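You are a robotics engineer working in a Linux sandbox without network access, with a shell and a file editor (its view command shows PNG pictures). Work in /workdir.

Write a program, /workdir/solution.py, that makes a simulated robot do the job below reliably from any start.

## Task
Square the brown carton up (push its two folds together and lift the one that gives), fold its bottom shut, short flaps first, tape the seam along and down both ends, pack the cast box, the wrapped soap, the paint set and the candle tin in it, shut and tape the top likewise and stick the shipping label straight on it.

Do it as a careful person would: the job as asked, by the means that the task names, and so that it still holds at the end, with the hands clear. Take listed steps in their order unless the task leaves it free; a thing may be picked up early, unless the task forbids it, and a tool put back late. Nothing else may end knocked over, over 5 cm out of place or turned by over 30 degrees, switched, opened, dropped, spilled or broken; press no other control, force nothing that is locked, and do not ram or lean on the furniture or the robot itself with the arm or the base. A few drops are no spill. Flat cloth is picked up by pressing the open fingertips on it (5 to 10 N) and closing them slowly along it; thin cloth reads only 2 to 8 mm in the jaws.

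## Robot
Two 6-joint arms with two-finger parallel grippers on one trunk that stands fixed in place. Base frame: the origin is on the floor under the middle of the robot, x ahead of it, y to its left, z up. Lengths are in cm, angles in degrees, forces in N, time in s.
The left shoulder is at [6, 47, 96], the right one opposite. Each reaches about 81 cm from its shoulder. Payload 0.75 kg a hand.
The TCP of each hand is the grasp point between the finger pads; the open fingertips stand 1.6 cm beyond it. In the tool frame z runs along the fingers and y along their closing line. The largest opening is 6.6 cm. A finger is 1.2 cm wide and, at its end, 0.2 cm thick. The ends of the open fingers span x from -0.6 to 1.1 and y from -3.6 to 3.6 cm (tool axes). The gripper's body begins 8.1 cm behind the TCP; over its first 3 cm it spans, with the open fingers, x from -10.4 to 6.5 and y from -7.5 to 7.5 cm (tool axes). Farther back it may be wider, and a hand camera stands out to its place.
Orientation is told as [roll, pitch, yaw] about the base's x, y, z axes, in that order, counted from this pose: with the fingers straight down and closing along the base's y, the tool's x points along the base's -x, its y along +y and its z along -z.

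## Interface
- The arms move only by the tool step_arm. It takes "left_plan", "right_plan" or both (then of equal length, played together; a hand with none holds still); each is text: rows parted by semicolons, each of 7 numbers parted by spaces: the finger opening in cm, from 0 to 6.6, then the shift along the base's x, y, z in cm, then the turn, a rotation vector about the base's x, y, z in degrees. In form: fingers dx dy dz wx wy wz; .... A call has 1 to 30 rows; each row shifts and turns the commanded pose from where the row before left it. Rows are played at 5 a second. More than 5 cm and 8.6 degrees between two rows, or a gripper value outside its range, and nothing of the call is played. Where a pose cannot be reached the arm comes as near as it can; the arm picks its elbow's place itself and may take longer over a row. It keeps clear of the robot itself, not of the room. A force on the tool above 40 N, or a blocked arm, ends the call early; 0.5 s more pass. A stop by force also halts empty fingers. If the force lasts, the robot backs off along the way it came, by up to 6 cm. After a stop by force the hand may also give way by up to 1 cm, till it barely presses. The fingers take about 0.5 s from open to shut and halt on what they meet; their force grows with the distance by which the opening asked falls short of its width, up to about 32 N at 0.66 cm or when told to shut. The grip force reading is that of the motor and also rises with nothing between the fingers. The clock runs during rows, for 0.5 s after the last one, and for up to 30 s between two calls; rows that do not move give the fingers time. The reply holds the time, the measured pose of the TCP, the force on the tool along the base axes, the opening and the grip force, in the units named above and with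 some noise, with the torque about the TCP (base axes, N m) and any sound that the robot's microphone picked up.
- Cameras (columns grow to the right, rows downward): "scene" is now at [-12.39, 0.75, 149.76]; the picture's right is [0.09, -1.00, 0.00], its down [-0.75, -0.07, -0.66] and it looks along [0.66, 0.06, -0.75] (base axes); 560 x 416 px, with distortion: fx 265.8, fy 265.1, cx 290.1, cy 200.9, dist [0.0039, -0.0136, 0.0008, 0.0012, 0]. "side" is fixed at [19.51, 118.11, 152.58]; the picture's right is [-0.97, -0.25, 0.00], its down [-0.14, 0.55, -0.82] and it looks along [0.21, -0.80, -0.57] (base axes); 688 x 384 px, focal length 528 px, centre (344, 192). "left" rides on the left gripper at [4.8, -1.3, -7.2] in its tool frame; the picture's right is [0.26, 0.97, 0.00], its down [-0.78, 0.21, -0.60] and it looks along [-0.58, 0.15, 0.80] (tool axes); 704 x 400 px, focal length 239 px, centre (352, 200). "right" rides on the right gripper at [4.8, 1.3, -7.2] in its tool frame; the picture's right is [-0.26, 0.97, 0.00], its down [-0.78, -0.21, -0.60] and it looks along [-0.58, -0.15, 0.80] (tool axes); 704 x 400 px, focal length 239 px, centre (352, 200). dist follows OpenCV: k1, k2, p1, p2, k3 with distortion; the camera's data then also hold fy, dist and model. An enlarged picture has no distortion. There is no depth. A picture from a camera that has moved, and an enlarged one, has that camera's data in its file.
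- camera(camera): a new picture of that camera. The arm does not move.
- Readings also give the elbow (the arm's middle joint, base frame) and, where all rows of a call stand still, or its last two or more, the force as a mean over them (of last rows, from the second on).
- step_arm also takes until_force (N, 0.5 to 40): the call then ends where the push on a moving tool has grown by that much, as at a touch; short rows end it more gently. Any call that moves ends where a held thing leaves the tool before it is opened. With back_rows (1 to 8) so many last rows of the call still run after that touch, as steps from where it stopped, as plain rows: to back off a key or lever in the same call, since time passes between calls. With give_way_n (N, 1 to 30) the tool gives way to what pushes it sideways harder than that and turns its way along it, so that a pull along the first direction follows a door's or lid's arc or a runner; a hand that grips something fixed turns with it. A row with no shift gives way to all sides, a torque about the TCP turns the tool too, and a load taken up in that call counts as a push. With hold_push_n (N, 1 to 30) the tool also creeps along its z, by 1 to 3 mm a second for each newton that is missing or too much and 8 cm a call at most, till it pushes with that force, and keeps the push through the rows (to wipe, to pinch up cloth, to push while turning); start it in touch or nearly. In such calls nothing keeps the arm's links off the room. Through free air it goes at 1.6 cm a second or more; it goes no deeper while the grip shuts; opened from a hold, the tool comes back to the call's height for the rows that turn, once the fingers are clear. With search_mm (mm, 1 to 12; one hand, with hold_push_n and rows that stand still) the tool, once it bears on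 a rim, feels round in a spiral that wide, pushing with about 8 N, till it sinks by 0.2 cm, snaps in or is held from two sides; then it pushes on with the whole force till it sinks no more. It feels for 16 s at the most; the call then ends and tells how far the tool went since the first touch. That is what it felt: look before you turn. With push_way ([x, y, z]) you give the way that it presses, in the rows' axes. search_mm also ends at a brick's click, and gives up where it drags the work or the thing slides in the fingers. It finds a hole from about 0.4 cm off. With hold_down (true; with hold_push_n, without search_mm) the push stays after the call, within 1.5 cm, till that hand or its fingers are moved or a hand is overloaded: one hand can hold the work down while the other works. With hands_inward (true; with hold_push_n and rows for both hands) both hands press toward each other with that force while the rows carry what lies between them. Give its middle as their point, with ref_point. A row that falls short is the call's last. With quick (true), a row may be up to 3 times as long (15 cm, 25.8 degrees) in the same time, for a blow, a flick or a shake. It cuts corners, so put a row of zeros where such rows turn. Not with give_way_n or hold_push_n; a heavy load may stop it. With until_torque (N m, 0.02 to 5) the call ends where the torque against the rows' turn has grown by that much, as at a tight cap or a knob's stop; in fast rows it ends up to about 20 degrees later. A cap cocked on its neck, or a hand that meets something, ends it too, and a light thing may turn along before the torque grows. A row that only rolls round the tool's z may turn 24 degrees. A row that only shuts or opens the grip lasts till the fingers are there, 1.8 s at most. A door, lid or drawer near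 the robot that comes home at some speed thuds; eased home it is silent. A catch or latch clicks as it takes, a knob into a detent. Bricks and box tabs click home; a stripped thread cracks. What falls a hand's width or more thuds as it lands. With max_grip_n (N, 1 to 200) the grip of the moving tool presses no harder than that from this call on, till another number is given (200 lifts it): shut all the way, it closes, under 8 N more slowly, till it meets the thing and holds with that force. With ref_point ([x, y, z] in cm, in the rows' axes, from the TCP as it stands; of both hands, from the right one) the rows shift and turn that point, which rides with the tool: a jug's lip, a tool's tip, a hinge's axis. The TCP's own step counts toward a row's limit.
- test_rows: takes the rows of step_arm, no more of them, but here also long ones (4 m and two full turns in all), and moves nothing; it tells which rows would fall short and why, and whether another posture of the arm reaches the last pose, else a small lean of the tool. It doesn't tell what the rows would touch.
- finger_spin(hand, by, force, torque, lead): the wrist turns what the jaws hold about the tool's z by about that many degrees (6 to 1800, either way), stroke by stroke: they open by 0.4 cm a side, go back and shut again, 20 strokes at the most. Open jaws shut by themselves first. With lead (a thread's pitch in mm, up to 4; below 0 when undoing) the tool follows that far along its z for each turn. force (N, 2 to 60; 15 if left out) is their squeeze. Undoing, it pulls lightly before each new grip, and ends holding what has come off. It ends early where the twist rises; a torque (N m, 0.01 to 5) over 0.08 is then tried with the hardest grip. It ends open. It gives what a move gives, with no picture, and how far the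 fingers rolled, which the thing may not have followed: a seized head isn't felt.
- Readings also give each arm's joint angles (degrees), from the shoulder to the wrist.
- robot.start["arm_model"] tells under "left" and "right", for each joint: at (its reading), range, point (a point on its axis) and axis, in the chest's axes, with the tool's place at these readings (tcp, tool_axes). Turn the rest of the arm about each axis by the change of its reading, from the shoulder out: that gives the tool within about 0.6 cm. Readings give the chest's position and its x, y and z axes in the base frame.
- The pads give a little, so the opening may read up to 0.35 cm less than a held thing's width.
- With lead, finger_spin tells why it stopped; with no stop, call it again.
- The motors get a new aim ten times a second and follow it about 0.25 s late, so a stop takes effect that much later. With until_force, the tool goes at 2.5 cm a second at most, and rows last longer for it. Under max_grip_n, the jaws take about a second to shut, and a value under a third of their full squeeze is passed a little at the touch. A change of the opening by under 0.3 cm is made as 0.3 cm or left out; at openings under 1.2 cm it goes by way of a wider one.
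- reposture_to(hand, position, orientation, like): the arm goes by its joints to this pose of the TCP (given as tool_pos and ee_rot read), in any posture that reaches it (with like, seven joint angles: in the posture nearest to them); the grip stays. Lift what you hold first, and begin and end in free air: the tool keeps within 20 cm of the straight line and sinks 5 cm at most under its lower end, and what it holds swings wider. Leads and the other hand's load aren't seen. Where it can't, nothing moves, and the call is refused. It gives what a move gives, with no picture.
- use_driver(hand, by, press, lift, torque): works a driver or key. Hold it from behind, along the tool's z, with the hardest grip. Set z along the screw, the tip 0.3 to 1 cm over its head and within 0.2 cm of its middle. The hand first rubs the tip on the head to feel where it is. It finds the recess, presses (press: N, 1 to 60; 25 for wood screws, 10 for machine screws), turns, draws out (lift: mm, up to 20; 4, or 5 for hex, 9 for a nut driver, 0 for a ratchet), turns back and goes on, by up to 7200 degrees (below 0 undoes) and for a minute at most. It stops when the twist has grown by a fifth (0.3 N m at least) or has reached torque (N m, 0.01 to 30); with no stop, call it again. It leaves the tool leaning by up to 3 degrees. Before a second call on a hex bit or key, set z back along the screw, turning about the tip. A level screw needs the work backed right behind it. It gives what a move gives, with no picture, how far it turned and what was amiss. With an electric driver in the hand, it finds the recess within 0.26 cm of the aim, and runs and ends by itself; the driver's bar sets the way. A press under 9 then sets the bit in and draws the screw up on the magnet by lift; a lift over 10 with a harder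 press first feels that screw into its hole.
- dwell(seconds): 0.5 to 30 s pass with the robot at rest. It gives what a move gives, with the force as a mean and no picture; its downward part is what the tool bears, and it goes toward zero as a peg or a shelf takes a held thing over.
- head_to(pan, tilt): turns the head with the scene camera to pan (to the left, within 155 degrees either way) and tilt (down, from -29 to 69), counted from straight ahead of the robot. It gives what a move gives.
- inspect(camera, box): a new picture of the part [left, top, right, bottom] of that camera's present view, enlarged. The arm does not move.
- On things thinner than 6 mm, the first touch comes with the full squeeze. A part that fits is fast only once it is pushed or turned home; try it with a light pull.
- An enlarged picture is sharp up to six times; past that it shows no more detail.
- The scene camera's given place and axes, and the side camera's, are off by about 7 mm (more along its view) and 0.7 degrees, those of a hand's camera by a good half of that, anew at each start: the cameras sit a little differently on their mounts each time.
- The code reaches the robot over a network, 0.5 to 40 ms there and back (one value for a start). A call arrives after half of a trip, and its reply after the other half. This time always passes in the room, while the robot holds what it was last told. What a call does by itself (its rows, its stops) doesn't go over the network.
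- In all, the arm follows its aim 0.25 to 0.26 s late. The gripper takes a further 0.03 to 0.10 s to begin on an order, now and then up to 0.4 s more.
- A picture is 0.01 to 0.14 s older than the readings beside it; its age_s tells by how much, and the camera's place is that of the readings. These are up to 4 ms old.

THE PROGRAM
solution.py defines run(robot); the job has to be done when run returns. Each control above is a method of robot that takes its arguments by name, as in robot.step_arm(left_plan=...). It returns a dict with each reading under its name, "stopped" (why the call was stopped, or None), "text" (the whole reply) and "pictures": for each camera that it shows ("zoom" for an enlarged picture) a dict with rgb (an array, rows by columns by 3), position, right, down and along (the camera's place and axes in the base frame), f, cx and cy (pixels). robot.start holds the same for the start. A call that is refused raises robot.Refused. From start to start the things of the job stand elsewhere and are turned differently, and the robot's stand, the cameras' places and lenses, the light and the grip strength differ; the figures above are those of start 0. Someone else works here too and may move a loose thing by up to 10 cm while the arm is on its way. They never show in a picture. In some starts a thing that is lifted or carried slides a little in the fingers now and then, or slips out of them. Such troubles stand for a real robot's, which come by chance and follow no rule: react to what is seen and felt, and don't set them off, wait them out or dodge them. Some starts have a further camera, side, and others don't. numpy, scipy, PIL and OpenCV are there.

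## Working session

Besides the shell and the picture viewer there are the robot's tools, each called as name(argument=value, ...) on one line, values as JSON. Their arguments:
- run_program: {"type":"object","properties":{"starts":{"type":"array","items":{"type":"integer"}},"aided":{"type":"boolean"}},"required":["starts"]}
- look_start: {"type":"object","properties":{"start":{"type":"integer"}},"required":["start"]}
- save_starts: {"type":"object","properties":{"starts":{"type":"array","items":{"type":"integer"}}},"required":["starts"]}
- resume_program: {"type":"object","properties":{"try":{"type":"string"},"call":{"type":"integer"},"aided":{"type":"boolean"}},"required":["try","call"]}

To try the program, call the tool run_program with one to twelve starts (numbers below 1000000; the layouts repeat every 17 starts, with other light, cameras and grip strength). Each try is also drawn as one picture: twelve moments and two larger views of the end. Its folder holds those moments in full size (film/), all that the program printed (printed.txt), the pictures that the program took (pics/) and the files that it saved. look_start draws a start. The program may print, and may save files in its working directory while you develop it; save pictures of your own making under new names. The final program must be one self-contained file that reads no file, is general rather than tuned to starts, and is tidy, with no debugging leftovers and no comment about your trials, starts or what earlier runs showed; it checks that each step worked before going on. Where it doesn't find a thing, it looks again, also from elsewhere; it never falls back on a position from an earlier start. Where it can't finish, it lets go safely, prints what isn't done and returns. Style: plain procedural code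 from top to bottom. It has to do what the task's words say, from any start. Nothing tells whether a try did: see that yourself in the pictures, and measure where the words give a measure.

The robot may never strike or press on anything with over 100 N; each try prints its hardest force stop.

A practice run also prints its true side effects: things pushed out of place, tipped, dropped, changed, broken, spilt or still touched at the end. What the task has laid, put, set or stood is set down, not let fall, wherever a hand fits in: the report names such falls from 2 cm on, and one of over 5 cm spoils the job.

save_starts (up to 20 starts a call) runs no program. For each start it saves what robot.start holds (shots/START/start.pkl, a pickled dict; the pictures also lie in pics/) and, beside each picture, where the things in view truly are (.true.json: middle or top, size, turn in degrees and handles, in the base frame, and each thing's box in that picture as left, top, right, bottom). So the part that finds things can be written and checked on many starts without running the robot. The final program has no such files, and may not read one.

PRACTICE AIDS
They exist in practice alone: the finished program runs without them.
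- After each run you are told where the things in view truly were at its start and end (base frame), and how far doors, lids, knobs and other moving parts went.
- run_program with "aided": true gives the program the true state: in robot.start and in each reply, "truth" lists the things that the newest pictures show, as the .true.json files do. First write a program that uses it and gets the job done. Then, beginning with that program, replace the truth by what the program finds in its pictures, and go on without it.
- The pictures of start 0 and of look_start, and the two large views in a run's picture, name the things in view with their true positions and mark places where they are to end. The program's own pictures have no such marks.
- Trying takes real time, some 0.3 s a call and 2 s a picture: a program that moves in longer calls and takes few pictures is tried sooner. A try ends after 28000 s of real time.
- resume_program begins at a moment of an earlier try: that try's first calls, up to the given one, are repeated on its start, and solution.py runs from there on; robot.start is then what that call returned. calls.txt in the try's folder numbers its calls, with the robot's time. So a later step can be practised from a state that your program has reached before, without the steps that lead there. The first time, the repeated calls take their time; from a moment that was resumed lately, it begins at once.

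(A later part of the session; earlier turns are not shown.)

```bash
cd /workdir && ls && wc -l dev/src/*.py && cat dev/src/10_base.py
```

```text
build
dev
lg
mont.py
pics
runs
shots
show
solution.py
start0
v
  303 dev/src/10_base.py
   50 dev/src/20_camera.py
   84 dev/src/30_cal.py
  228 dev/src/40_see.py
   55 dev/src/50_plan.py
  158 dev/src/60_square.py
    8 dev/src/99.py
  886 total
"""Squares, closes, tapes, packs and labels a carton with two arms and the head camera."""
from types import SimpleNamespace

import cv2
import numpy as np
from scipy.ndimage import binary_fill_holes
from scipy.optimize import least_squares
from scipy.spatial.transform import Rotation

HANDS = ("left", "right")
SIDE = {"left": 1, "right": -1}
UP = np.array([0.0, 0.0, 1.0])
TABLE = 74.0
OPEN = 6.6

S = SimpleNamespace()  # all that the program has been told or has found out


class Trouble(Exception):
    """A step that cannot be finished."""


# ---------------------------------------------------------------- geometry
def turn(vector):
    return Rotation.from_rotvec(np.radians(vector)).as_matrix()


def turn_of(R):
    return np.degrees(Rotation.from_matrix(R).as_rotvec())


def cos_sin(angle):
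    return np.cos(np.radians(angle)), np.sin(np.radians(angle))


def rx(angle):
    c, s = cos_sin(angle)
    return np.array([[1, 0, 0], [0, c, -s], [0, s, c]])


def ry(angle):
    c, s = cos_sin(angle)
    return np.array([[c, 0, s], [0, 1, 0], [-s, 0, c]])


def rz(angle):
    c, s = cos_sin(angle)
    return np.array([[c, -s, 0], [s, c, 0], [0, 0, 1]])


def wrap(angle, period=360):
    return (angle + period / 2) % period - period / 2


def spot(place, u, v, z):
    """The point at height z, u along and v across a place (x, y, heading)."""
    return np.array([place[0], place[1], 0]) + rz(place[2]) @ (u, v, z)


def lean(heading, dip, roll=0):
    """Hand axes: fingers toward a heading, dip degrees under level; at roll 0 the hand camera is below."""
    return rz(heading) @ ry(dip + 90) @ rz(roll)


def shifted(pose, by):
    return pose[0] + np.asarray(by, float), pose[1]


def backed(pose, cm):
    return shifted(pose, -cm * pose[1][:, 2])


# ---------------------------------------------------------------- the arms (a pose is fingertip, hand axes)
SHOULDER = {"left": np.array([6.0, 47, 96]), "right": np.array([6.0, -47, 96])}
UPPER_ARM, FOREARM = np.array([5.955, 0, 30.0]), 30.0
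TCP_TO_TIP = np.array([0.25, 0, 1.6])
WRIST_TO_TIP = TCP_TO_TIP + (0, 0, 19.98)
LOWEST = np.array([-175, -104, 26, -175, 10, -175])
HIGHEST = np.array([175, 70, 178, 175, 126, 175])
PLAY = np.array([0.2, 0.82, 0.5, 0, 0, 0])  # how far each joint trails its aim
PARKED = {h: (np.array([27, 56 * SIDE[h], 104.0]), lean(0, 90)) for h in HANDS}


def forward(h, q):
    s = -SIDE[h]
    R = rz(s * q[0]) @ ry(q[1])
    elbow = SHOULDER[h] + R @ UPPER_ARM
    R = R @ ry(q[2])
    wrist = elbow + R[:, 2] * FOREARM
    R = R @ rz(s * q[3]) @ ry(q[4]) @ rz(s * q[5])
    return wrist + R @ WRIST_TO_TIP, R


def inverse(h, pose):
    """Joint angles for a pose; one that is too far gives the stretched arm."""
    s, upper = -SIDE[h], np.linalg.norm(UPPER_ARM)
    w = pose[0] - pose[1] @ WRIST_TO_TIP - SHOULDER[h]
    bend = np.arccos(np.clip((w @ w - upper**2 - FOREARM**2) / (2 * upper * FOREARM), -1, 1))
    slant = np.arctan2(UPPER_ARM[0], UPPER_ARM[2])
    rise = np.arctan2(np.hypot(w[0], w[1]), w[2]) - np.arctan2(FOREARM * np.sin(bend), upper + FOREARM * np.cos(bend))
    q1, q2, q3 = np.degrees([np.arctan2(w[1], w[0]), rise - slant, bend + slant])
    M = (rz(q1) @ ry(q2 + q3)).T @ pose[1]
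    q4, q5, q6 = np.degrees([np.arctan2(M[1, 2], M[0, 2]), np.arccos(np.clip(M[2, 2], -1, 1)),
                             np.arctan2(M[2, 1], -M[2, 0])])
    return np.array([s * q1, q2, q3, s * q4, q5, s * q6])


def reach(h, pose):
    """Degrees that the joint nearest to its end has left in a pose."""
    q = inverse(h, pose) - S.zero[h]
    return min((q - LOWEST).min(), (HIGHEST - q).min())


def read_joints(h):
    roll, pitch, yaw = S.reply[h + "_ee_rot"]
    R = rz(yaw) @ ry(pitch) @ rx(roll) @ ry(180)
    return inverse(h, (np.array(S.reply[h + "_tool_pos"]) + R @ TCP_TO_TIP, R))


def where(h):
    return forward(h, read_joints(h) + S.zero[h])


def opening(h):
    return S.reply[h + "_width"]


def behind(h):
    """From the commanded fingertip to the true one."""
    return where(h)[0] - S.goal[h][0]


def ask(control, **arguments):
    reply = getattr(S.robot, control)(**arguments)
    if "left_tool_pos" in reply:
        S.reply = {name: value for name, value in reply.items() if name != "pictures"}
    S.heard += "".join(line for line in reply["text"].splitlines() if line.startswith("heard"))
    return reply


def anchor(h):
    """Count the next rows from where the hand has come to rest."""
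    S.goal[h] = where(h)
    S.aim[h] = forward(h, read_joints(h) + S.lag[h])


def rows_for(h, path):
    rows, q = [], inverse(h, S.goal[h])
    for pose in path:
        before, q = q, inverse(h, pose)
        S.lag[h] = np.clip(S.lag[h] + np.clip(8 * (q - before), -PLAY, PLAY), -PLAY, PLAY)
        (p0, R0), (p1, R1) = S.aim[h], forward(h, q - S.zero[h] + S.lag[h])
        step = (p1 - R1 @ TCP_TO_TIP) - (p0 - R0 @ TCP_TO_TIP)
        rows.append(" ".join("%.3f" % v for v in (S.width[h], *step, *turn_of(R1 @ R0.T))))
        S.goal[h], S.aim[h] = pose, (p1, R1)
    return "; ".join(rows)


def play(paths, **options):
    """Play one pose a row for each hand; tells whether all rows ran."""
    count = max(len(path) for path in paths.values())
    paths = {h: path + [path[-1]] * (count - len(path)) for h, path in paths.items()}
    for part in np.array_split(np.arange(count), -(-count // 30)):
        plans = {h + "_plan": rows_for(h, [paths[h][i] for i in part]) for h in paths}
        reply = ask("step_arm", **plans, **options)
        if reply["stopped"] or "out of reach" in reply["text"]:
            for h in paths:
                S.lag[h] = np.zeros(6)
                anchor(h)
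            return False
    return True


def press(left=None, right=None, cm=0.8, degrees=5, **options):
    """Straight lines through poses, counted from the last command, so that a push is kept."""
    stops = {h: [v] if isinstance(v, tuple) else v for h, v in zip(HANDS, (left, right)) if v is not None}
    last, paths = {h: S.goal[h] for h in stops}, {h: [] for h in stops}
    for i in range(max(len(v) for v in stops.values())):
        ahead = {h: v[min(i, len(v) - 1)] for h, v in stops.items()}
        legs = {h: (ahead[h][0] - last[h][0], turn_of(ahead[h][1] @ last[h][1].T)) for h in stops}
        count = int(max(max(np.linalg.norm(d) / cm, np.linalg.norm(w) / degrees) for d, w in legs.values()) + 0.99)
        for h, (d, w) in legs.items():
            paths[h] += [(last[h][0] + d * t, turn(w * t) @ last[h][1]) for t in np.linspace(0, 1, max(count, 1) + 1)[1:]]
        last = ahead
    return play(paths, **options)


def move(left=None, right=None, cm=2.5, **options):
    """Straight lines through free air."""
    for h, stops in zip(HANDS, (left, right)):
        if stops is not None:
            anchor(h)
    return press(left, right, cm=cm, degrees=6, **options)


def lift(cm, *hands):
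    return press(**{h: shifted(S.goal[h], cm * UP) for h in hands}, cm=2)


def jaws(force=200, **widths):
    S.width.update(widths)
    return play({h: [S.goal[h]] * 2 for h in widths}, max_grip_n=force)


def per_hand(steps):
    """A list of {hand: pose} as {hand: list of poses}."""
    return {h: [step[h] for step in steps] for h in steps[0]}


# ---------------------------------------------------------------- keeping clear
def grid(xs, ys, zs):
    return np.array([(x, y, z) for x in xs for y in ys for z in zs], float)


HAND_BODY = np.vstack([grid((-2, 2), (-7.5, -4, 0, 4, 7.5), (-8.6, -11)), grid((4, 6.5), (-2, 2), (-9.7, -13)),
                       grid((-6.5, -9, -11.5), (-2.2, 2.2), (-11, -15)), grid((-3, 3), (-3, 3), (-16, -21, -25))])
ROOM = {"table": ((40, 0, 0), 200, 200, TABLE), "deck": ((-12.5, 0, 0), 30, 62, 83.0),
        "leaflet": ((83, 0, 0), 20, 100, 125.0)}  # each a block: place, half length, half width, top


def hand_points(pose, width, load=()):
    fingers = [(x * (0.4 + 0.33 * d), y * (width / 2 + 0.2 + 0.3 * d), -d)
               for d in (0, 2.5, 5, 7.5) for x in (-1, 1) for y in (-1, 1)]
    return pose[0] + np.vstack([fingers, HAND_BODY, *load]) @ pose[1].T


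def clearance(points, blocks):
    gaps = [99.0]
    for place, half_length, half_width, top in blocks:
        local = np.abs((points - spot(place, 0, 0, 0)) @ rz(place[2]))
        gaps.append(np.max([local[:, 0] - half_length, local[:, 1] - half_width, points[:, 2] - top], axis=0).min())
    return min(gaps)


def apart(a, b):
    return np.linalg.norm(a[:, None] - b[None], axis=2).min()


def joint_path(h, poses):
    path = []
    for a, b in zip(poses, poses[1:]):
        qa, qb = inverse(h, a), inverse(h, b)
        fine = [forward(h, qa + (qb - qa) * t) for t in np.linspace(0, 1, 13)]
        size = max(max(np.linalg.norm(p[0] - o[0]) / 3.6, np.linalg.norm(turn_of(p[1] @ o[1].T)) / 7)
                   for o, p in zip(fine, fine[1:]))
        count = int(max(12 * size, np.abs(qb - qa).max() / 9)) + 1
        path += [forward(h, qa + (qb - qa) * t) for t in np.linspace(0, 1, count + 1)[1:]]
    return path


def route(h, goal, others):
    """The first of some ways to a pose that keeps clear of all things and of the other hand's points."""
    def room(pose):
        points = hand_points(pose, max(S.width[h], opening(h)), S.load[h])
        return min(clearance(points, S.blocks.values()), apart(points, others) - 2.5)

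    start, best = where(h), (-99, None)
    enough = min(2.5, room(start) - 0.3, room(goal) - 0.3)
    out = np.array([-0.4, SIDE[h], 0.6])
    detours = [(0 * UP, 0 * UP)] + [(a * d, b * d) for d in (5 * UP, 10 * UP, 8 * out, 16 * UP, 15 * out)
                                    for a, b in ((1, 0), (0, 1), (1, 1))]
    for middle in ([], [PARKED[h]]):
        for first, last in detours:
            poses = [start] + [shifted(start, first)] * bool(first.any()) + middle
            poses += [shifted(goal, last)] * bool(last.any()) + [goal]
            if all(reach(h, pose) > 0 for pose in poses[1:-1]):
                path = joint_path(h, poses)
                gap = min(room(pose) for pose in path)
                if gap >= enough:
                    return path
                best = max(best, (gap, path), key=lambda pair: pair[0])
    if best[0] < min(0, enough - 1):
        raise Trouble("the %s hand finds no free way" % h)
    return best[1]


def travel(**goals):
    """Bring the hands to poses by free ways, together where they cannot meet."""
    def points(h, pose):
        return hand_points(pose, S.width[h], S.load[h])

    paths = {}
    for h, other in (HANDS, HANDS[::-1]):
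        if h in goals:
            anchor(h)
            paths[h] = route(h, goals[h], points(other, goals.get(other) or where(other)))
    turns = [paths]
    if len(paths) == 2:
        count = max(len(path) for path in paths.values())
        both = {h: path + [path[-1]] * (count - len(path)) for h, path in paths.items()}
        if min(apart(points("left", a), points("right", b)) for a, b in zip(*both.values())) < 4:
            turns = [{"right": route("right", PARKED["right"], points("left", where("left")))},
                     {"left": paths["left"]}, {"right": joint_path("right", [PARKED["right"], goals["right"]])}]
    for part in turns:
        if not play(part):
            return False
    return True


def park(*hands):
    return travel(**{h: PARKED[h] for h in hands or HANDS})
```

```bash
cd /workdir && cat dev/src/20_camera.py dev/src/40_see.py
```

```text
# ---------------------------------------------------------------- the head camera
def corrected(picture, error=None):
    """The picture with its camera's place and axes as they truly are."""
    error = S.camera_error if error is None else error
    axes = turn(error[3:]) @ np.column_stack([picture["right"], picture["down"], picture["along"]])
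    return dict(picture, eye=picture["position"] + error[:3], axes=axes)


def project(picture, points):
    local = (np.atleast_2d(points) - picture["eye"]) @ picture["axes"]
    return local[:, :2] / local[:, 2:] * picture["f"] + (picture["cx"], picture["cy"])


def on_level(picture, pixels, z):
    flat = (np.atleast_2d(pixels) - (picture["cx"], picture["cy"])) / picture["f"]
    rays = np.column_stack([flat, np.ones(len(flat))]) @ picture["axes"].T
    return picture["eye"] + rays * ((z - picture["eye"][2]) / rays[:, 2:])


def zoom(point, radius):
    """An enlarged picture that shows radius cm above and below a point."""
    view = corrected(S.view)
    rows, columns = S.view_size
    u, v = project(view, point)[0]
    high = min(view["f"] * radius / ((point - view["eye"]) @ view["axes"][:, 2]), rows / 2 - 1)
    wide = high * columns / rows
    u, v = np.clip(u, wide, columns - wide), np.clip(v, high, rows - high)
    box = [int(u - wide), int(v - high), int(u + wide), int(v + high)]
    return corrected(ask("inspect", camera="scene", box=box)["pictures"]["zoom"])


def aim_head(pan, tilt):
    ask("head_to", pan=pan, tilt=tilt)
    picture = ask("camera", camera="scene")["pictures"]["scene"]
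    S.view_size = picture["rgb"].shape[:2]
    S.view = {name: value for name, value in picture.items() if name != "rgb"}


def begin(robot):
    S.robot, S.heard, S.places, S.taken = robot, "", {}, set()
    S.reply = {name: value for name, value in robot.start.items() if name != "pictures"}
    S.zero, S.lag = ({h: np.zeros(6) for h in HANDS} for _ in range(2))
    S.goal, S.aim, S.width, S.load = {}, {}, {h: OPEN for h in HANDS}, {h: [] for h in HANDS}
    S.camera_error, S.table_tone = np.zeros(6), np.array([-0.08, -0.18, 5.25])
    S.blocks = dict(ROOM, unknown=((40, 0, 0), 200, 200, TABLE + 8))
    for h in HANDS:
        anchor(h)
    aim_head(0, 42)


# ---------------------------------------------------------------- finding things
COLOURS = {  # logarithms of red to green, blue to green and brightness, each against those of the table top
    "table": [(0, 0, 0), (-0.02, -0.05, -0.4), (-0.03, -0.08, -0.8)],
    "white": [(0.09, 0.15, 0.3), (0.05, 0.13, 0.05), (0.11, 0.04, -0.3)],
    "pink": [(0.13, 0.22, 0.05), (0.27, 0.2, 0.1), (0.43, 0.17, -0.4)],
    "yellow": [(0.12, -0.39, 0.2), (0.06, -0.25, 0.05), (0.23, -0.69, -0.6)],
    "green": [(-0.27, -0.24, -0.5), (-0.2, -0.15, -0.1)],
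    "brown": [(0.34, -0.17, 0), (0.16, -0.15, 0), (0.33, -0.24, -0.6), (0.35, -0.25, -1.2)],
    "orange": [(0.43, -0.48, -0.6), (0.38, -0.45, -0.1), (0.65, -0.4, -0.5)],
    "red": [(0.85, 0, -0.9), (1.05, 0, -0.7), (0.7, 0.05, -0.5)],
    "dark": [(0.08, 0.08, -1.0), (0.07, 0.17, -0.7), (0.12, 0.1, -1.6)]}
MISTAKEN = {"pink": "white", "yellow": "brown", "orange": "yellow"}  # what glare makes of a colour


def cuboid(length, width, bottom, top, u=0, v=0):
    return grid((u - length / 2, u + length / 2), (v - width / 2, v + width / 2), (bottom, top))


def drum(radius, bottom, top, u=0, v=0):
    return np.array([(u + radius * np.cos(a), v + radius * np.sin(a), z)
                     for a in np.arange(24) * np.pi / 12 for z in (bottom, top)])


GOODS = {"wrapped soap": (7.8, 5.2, 2.6), "paint set": (9.2, 3.4, 3.2), "cast box": (8.4, 5.4, 3.0),
         "candle tin": (5.4, 5.4, 3.7)}
SHAPES = {  # a shape is a list of convex parts, each with its colour
    name: [(colour, cuboid(*GOODS[name][:2], z, TABLE + GOODS[name][2])) for z in (TABLE, TABLE + GOODS[name][2])]
    for name, colour in (("wrapped soap", "pink"), ("paint set", "yellow"), ("cast box", "white"))}
SHAPES["candle tin"] = [("white", drum(2.25, 77.7, 77.7)), ("green", drum(2.7, TABLE, 77.7))]
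SHAPES["feeder"] = [("white", cuboid(11.4, 7.6, 81.5, 81.5, u=-2.6)), ("dark", cuboid(11.6, 11.8, TABLE, 81.4))]
SHAPES["tape gun"] = [("red", drum(3.7, 79.5, 79.5, 3.8, 0.75)), ("orange", drum(5.45, 74.4, 79.3, 3.8, 0.75)),
                      ("red", cuboid(13, 2.1, 75.3, 78.5, -8.8, -1.72))]
SHAPES["flat carton"] = [("brown", np.vstack([cuboid(24.4, 21.6, 74.3, 74.3), cuboid(23.8, 14.4, 74.5, 74.5, v=3.5),
                                              cuboid(24.4, 21.6, 75.2, 75.2, v=-15)]))]
FOOTPRINTS = {name: [(0, 0, *size)] for name, size in GOODS.items()}  # u, v, length, width, height
FOOTPRINTS["feeder"] = [(0, 0, 12, 11.8, 7.5), (-6, 0, 4.6, 7.6, 7.5)]
FOOTPRINTS["tape gun"] = [(3.8, 0.75, 10.4, 10.4, 5.8), (-8.8, -1.72, 13, 2.4, 4.6), (11.5, -3.5, 7.6, 5.6, 5.6)]


def view(point, radius):
    """An enlarged picture with its colours named; what the robot itself hides has no name."""
    picture = zoom(np.array(point, float), radius)
    image = np.log(cv2.GaussianBlur(picture["rgb"].astype(np.float32), (0, 0), 1) + 8)
    tones = np.dstack([image[..., 0] - image[..., 1], image[..., 2] - image[..., 1], image[..., 1]])
    greenish = tones[(tones[..., 1] < -0.08) & (tones[..., 2] > 4.4)]
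    if len(greenish) > 1000:
        greenish = greenish[greenish[:, 0] < np.percentile(greenish[:, 0], 10) + 0.05]
        if np.median(greenish[:, 0]) < 0.03:
            S.table_tone = np.median(greenish, axis=0)
    names, samples = zip(*[(i, tone) for i, kind in enumerate(COLOURS.values()) for tone in kind])
    weights = np.float32([1, 1, 0.22])
    gaps = [((tones - np.float32(S.table_tone + tone)) * weights) ** 2 @ ONES for tone in samples]
    picture["colours"] = np.array(names, np.uint8)[np.argmin(gaps, axis=0)]
    picture["bare"] = cv2.morphologyEx(np.uint8(picture["colours"] == 0) & (tones[..., 2] > S.table_tone[2] - 0.6),
                                       cv2.MORPH_OPEN, np.ones((5, 5)))
    picture["slopes"] = slopes(picture)
    hide(picture, grid((-5, 17.9), (-65, 65), (83,)))
    for h in HANDS:
        points = hand_points(where(h), opening(h))
        for part in (points[:16][0::2], points[:16][1::2], points[16:]):
            hide(picture, part)
    return picture


def outline(picture, points):
    return cv2.convexHull(np.float32(project(picture, points)))[:, 0]


def hide(picture, points):
    cv2.fillConvexPoly(picture["colours"], np.int32(outline(picture, points)), 255)


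def placed(points, place):
    return points @ rz(place[2]).T + (place[0], place[1], 0)


def pixels_at(picture, points, places):
    """Where points of a shape appear for each of many places: two tables, of columns and of rows."""
    u, v, z = points.T
    terms = np.column_stack([*cos_sin(places[:, 2]), places[:, :2], np.ones(len(places))]).astype(np.float32)
    local = [terms @ np.float32([a[0] * u + a[1] * v, a[1] * u - a[0] * v, a[0] + 0 * u, a[1] + 0 * u,
                                 a[2] * z - a @ picture["eye"]]) for a in picture["axes"].T]
    return [local[i] / local[2] * np.float32(picture["f"]) + np.float32(picture[c]) for i, c in enumerate(("cx", "cy"))]


def inner_points(picture, shape, place):
    """For each part, points in it that no earlier part of another colour covers."""
    parts = []
    for i, (colour, corners) in enumerate(shape):
        points = np.random.default_rng(0).dirichlet(np.full(len(corners), 1.2 / len(corners)), 80) @ corners
        points += 0.06 * (corners.mean(axis=0) - points)
        for other, cover in shape[:i]:
            if other != colour:
                points = points[depth_in(picture, placed(cover, place), placed(points, place)) < 0]
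        parts.append((colour, points))
    return parts


def depth_in(picture, corners, points):
    """How many pixels deep points appear inside the outline of a part."""
    hull = outline(picture, corners)
    return np.array([cv2.pointPolygonTest(hull, tuple(pixel), True) for pixel in project(picture, points)])


def colour_fit(picture, parts, places):
    """For each place, the share of a shape's points with the right colour; hidden ones count a little."""
    shares = []
    for colour, points in parts:
        seen = cv2.remap(picture["colours"], *pixels_at(picture, points, places), cv2.INTER_NEAREST, borderValue=255)
        worth = np.zeros(256, np.float32)
        worth[[list(COLOURS).index(name) for name in (MISTAKEN.get(colour, colour), colour)] + [255]] = 0.5, 1, 0.35
        shares.append(worth[seen].mean(axis=1))
    return np.mean(shares, axis=0)


def edge_points(picture, shape, place, inner=True):
    """Points along the outlines of a shape's parts, with the way across the outline in the picture."""
    points, ways = [], []
    for i, (_, corners) in enumerate(shape):
        pixels = project(picture, placed(corners, place))
        hull = cv2.convexHull(np.float32(pixels), returnPoints=False)[:, 0]
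        for a, b in zip(hull, np.roll(hull, -1)):
            along = pixels[b] - pixels[a]
            count = int(np.linalg.norm(along) / 5) + 1
            line = np.linspace(corners[a], corners[b], 2 * count + 1)[1::2]
            for _, other in [] if inner else shape[:i] + shape[i + 1:]:
                line = line[depth_in(picture, placed(other, place), placed(line, place)) < 1] if len(line) else line
            points += list(line)
            ways += [np.array([along[1], -along[0]]) / (np.linalg.norm(along) + 1e-6)] * len(line)
    return np.array(points), np.float32(ways)


def edge_fit(picture, points, ways, places):
    """For each place, how sharply the picture changes across these outline points."""
    pixels = pixels_at(picture, points, places)
    right, down = (cv2.remap(slope, *pixels, cv2.INTER_LINEAR) for slope in picture["slopes"])
    slope = right * ways[:, :1] + down * ways[:, 1:]
    tint = slope - (slope @ ONES)[..., None] / 3
    shown = cv2.remap(picture["colours"], *pixels, cv2.INTER_NEAREST, borderValue=255) != 255
    return np.where(shown, np.tanh(4 * np.sqrt(slope**2 @ ONES) + 12 * np.sqrt(tint**2 @ ONES)), 0.2).mean(axis=1)


def around(place, cm, step, degrees, turn_step):
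    shifts, turns = np.arange(-cm, cm + 0.001, step), np.arange(-degrees, degrees + 0.001, turn_step)
    return np.stack(np.meshgrid(shifts, shifts, turns), axis=-1).reshape(-1, 3) + place


def best_of(places, fit):
    return places[np.argmax(np.concatenate([fit(part) for part in np.array_split(places, len(places) // 4000 + 1)]))]


def locate(picture, shape, near, cm, degrees, inner=True):
    """The place, within so many cm and degrees of one, at which a shape fits the picture, and how well (0 to 1)."""
    place = np.array(near, float)
    for span in ((cm, max(1, cm / 14), degrees, min(12, degrees / 3) + 1e-6), (1.5, 0.5, min(12, degrees), 3)):
        parts = inner_points(picture, shape, place)
        place = best_of(around(place, *span), lambda places: colour_fit(picture, parts, places))
    size = np.ptp(np.vstack([corners for _, corners in shape])[:, :2], axis=0).max()
    twist = min(70 / size, degrees / 2)
    for step, count in ((0.2, 5), (0.06, 3)):
        points, ways = edge_points(picture, shape, place, inner)
        place = best_of(around(place, step * count, step, step * count * twist, step * twist + 1e-6),
                        lambda places: edge_fit(picture, points, ways, places) + 0.5 * colour_fit(picture, parts, places))
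    return place, colour_fit(picture, inner_points(picture, shape, place), place[None])[0]


def look_over_table():
    """Find the near edge of the table and the foot of the leaflet's board."""
    picture = view((50, -8, TABLE), 36)
    xs = np.arange(20, 90, 0.5)
    ys = np.arange(-50, 30, 0.5)
    pixels = pixels_at(picture, grid((0,), ys, (TABLE,)), grid(xs, (0,), (0,)))
    bare = cv2.remap(picture["bare"], *pixels, cv2.INTER_NEAREST).mean(axis=1)
    board = np.isin(cv2.remap(picture["colours"], *pixels, cv2.INTER_NEAREST), (1, 2))
    edge = xs[np.argmax(bare > 0.08)]
    row = np.argmax((board.mean(axis=1) > 0.3) & (xs > edge + 30) | (xs == xs[-1]))
    foot, middle = xs[row] - 1, np.median(ys[board[row:row + 4].any(axis=0)]) if board[row].any() else 0
    S.blocks["leaflet"] = ((foot + 20, middle, 0), 20, 25, 104.0)
    S.table_x = (edge if edge > 24 else 18, foot)
    log('table', S.table_x, middle, D.truth.get('leaflet', {}).get('centre'))  #dev


def note(name, place):
    S.places[name] = place
    for i, (u, v, length, width, height) in enumerate(FOOTPRINTS[name]):
        S.blocks[name, i] = ((*spot(place, u, v, 0)[:2], place[2]), length / 2, width / 2, TABLE + height)


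def forget(name):
    S.places.pop(name, None)
    S.blocks = {key: block for key, block in S.blocks.items() if key[0] != name}


LYING = {"feeder": (1, 0, 60), "tape gun": (-1, 30, 60), "paint set": (-1, 0, 90), "candle tin": (1, 0, 0),
         "wrapped soap": (1, 0, 90), "cast box": (1, 0, 90)}  # side of the table, usual heading and its range


def survey(side):
    """Find all that lies on one side of the table; tells what is missing."""
    middle, missing = np.mean(S.table_x), []
    picture = view((middle + 1, 30 * side - 6, TABLE + 2), 27)
    table = cv2.convexHull(cv2.findNonZero(picture["bare"]))
    for name, (on_side, heading, degrees) in LYING.items():
        if on_side == side and name not in S.taken:
            if name == "cast box":
                picture["colours"][cv2.fillConvexPoly(0 * picture["bare"], table, 1) == 0] = 255
                hide(picture, grid((S.table_x[1], 95), (-60, 60), (TABLE,)))
            place, fit = locate(picture, SHAPES[name], (middle, 30 * side - 6, heading), 30, degrees)
            log('  saw', name, place, round(float(fit), 2), true_error(name, place))  #dev
            if fit < 0.55:
                missing.append(name)
                continue
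            note(name, place)
            for _, corners in SHAPES[name]:
                hide(picture, placed(corners, place))
    return missing


def survey_again(side):
    """Survey a side, and where something is missing once more with the hands parked."""
    missing = survey(side)
    if missing:
        park()
        missing = survey(side)
    if set(missing) - set(S.places):
        raise Trouble("I do not find the " + ", ".join(missing))
```

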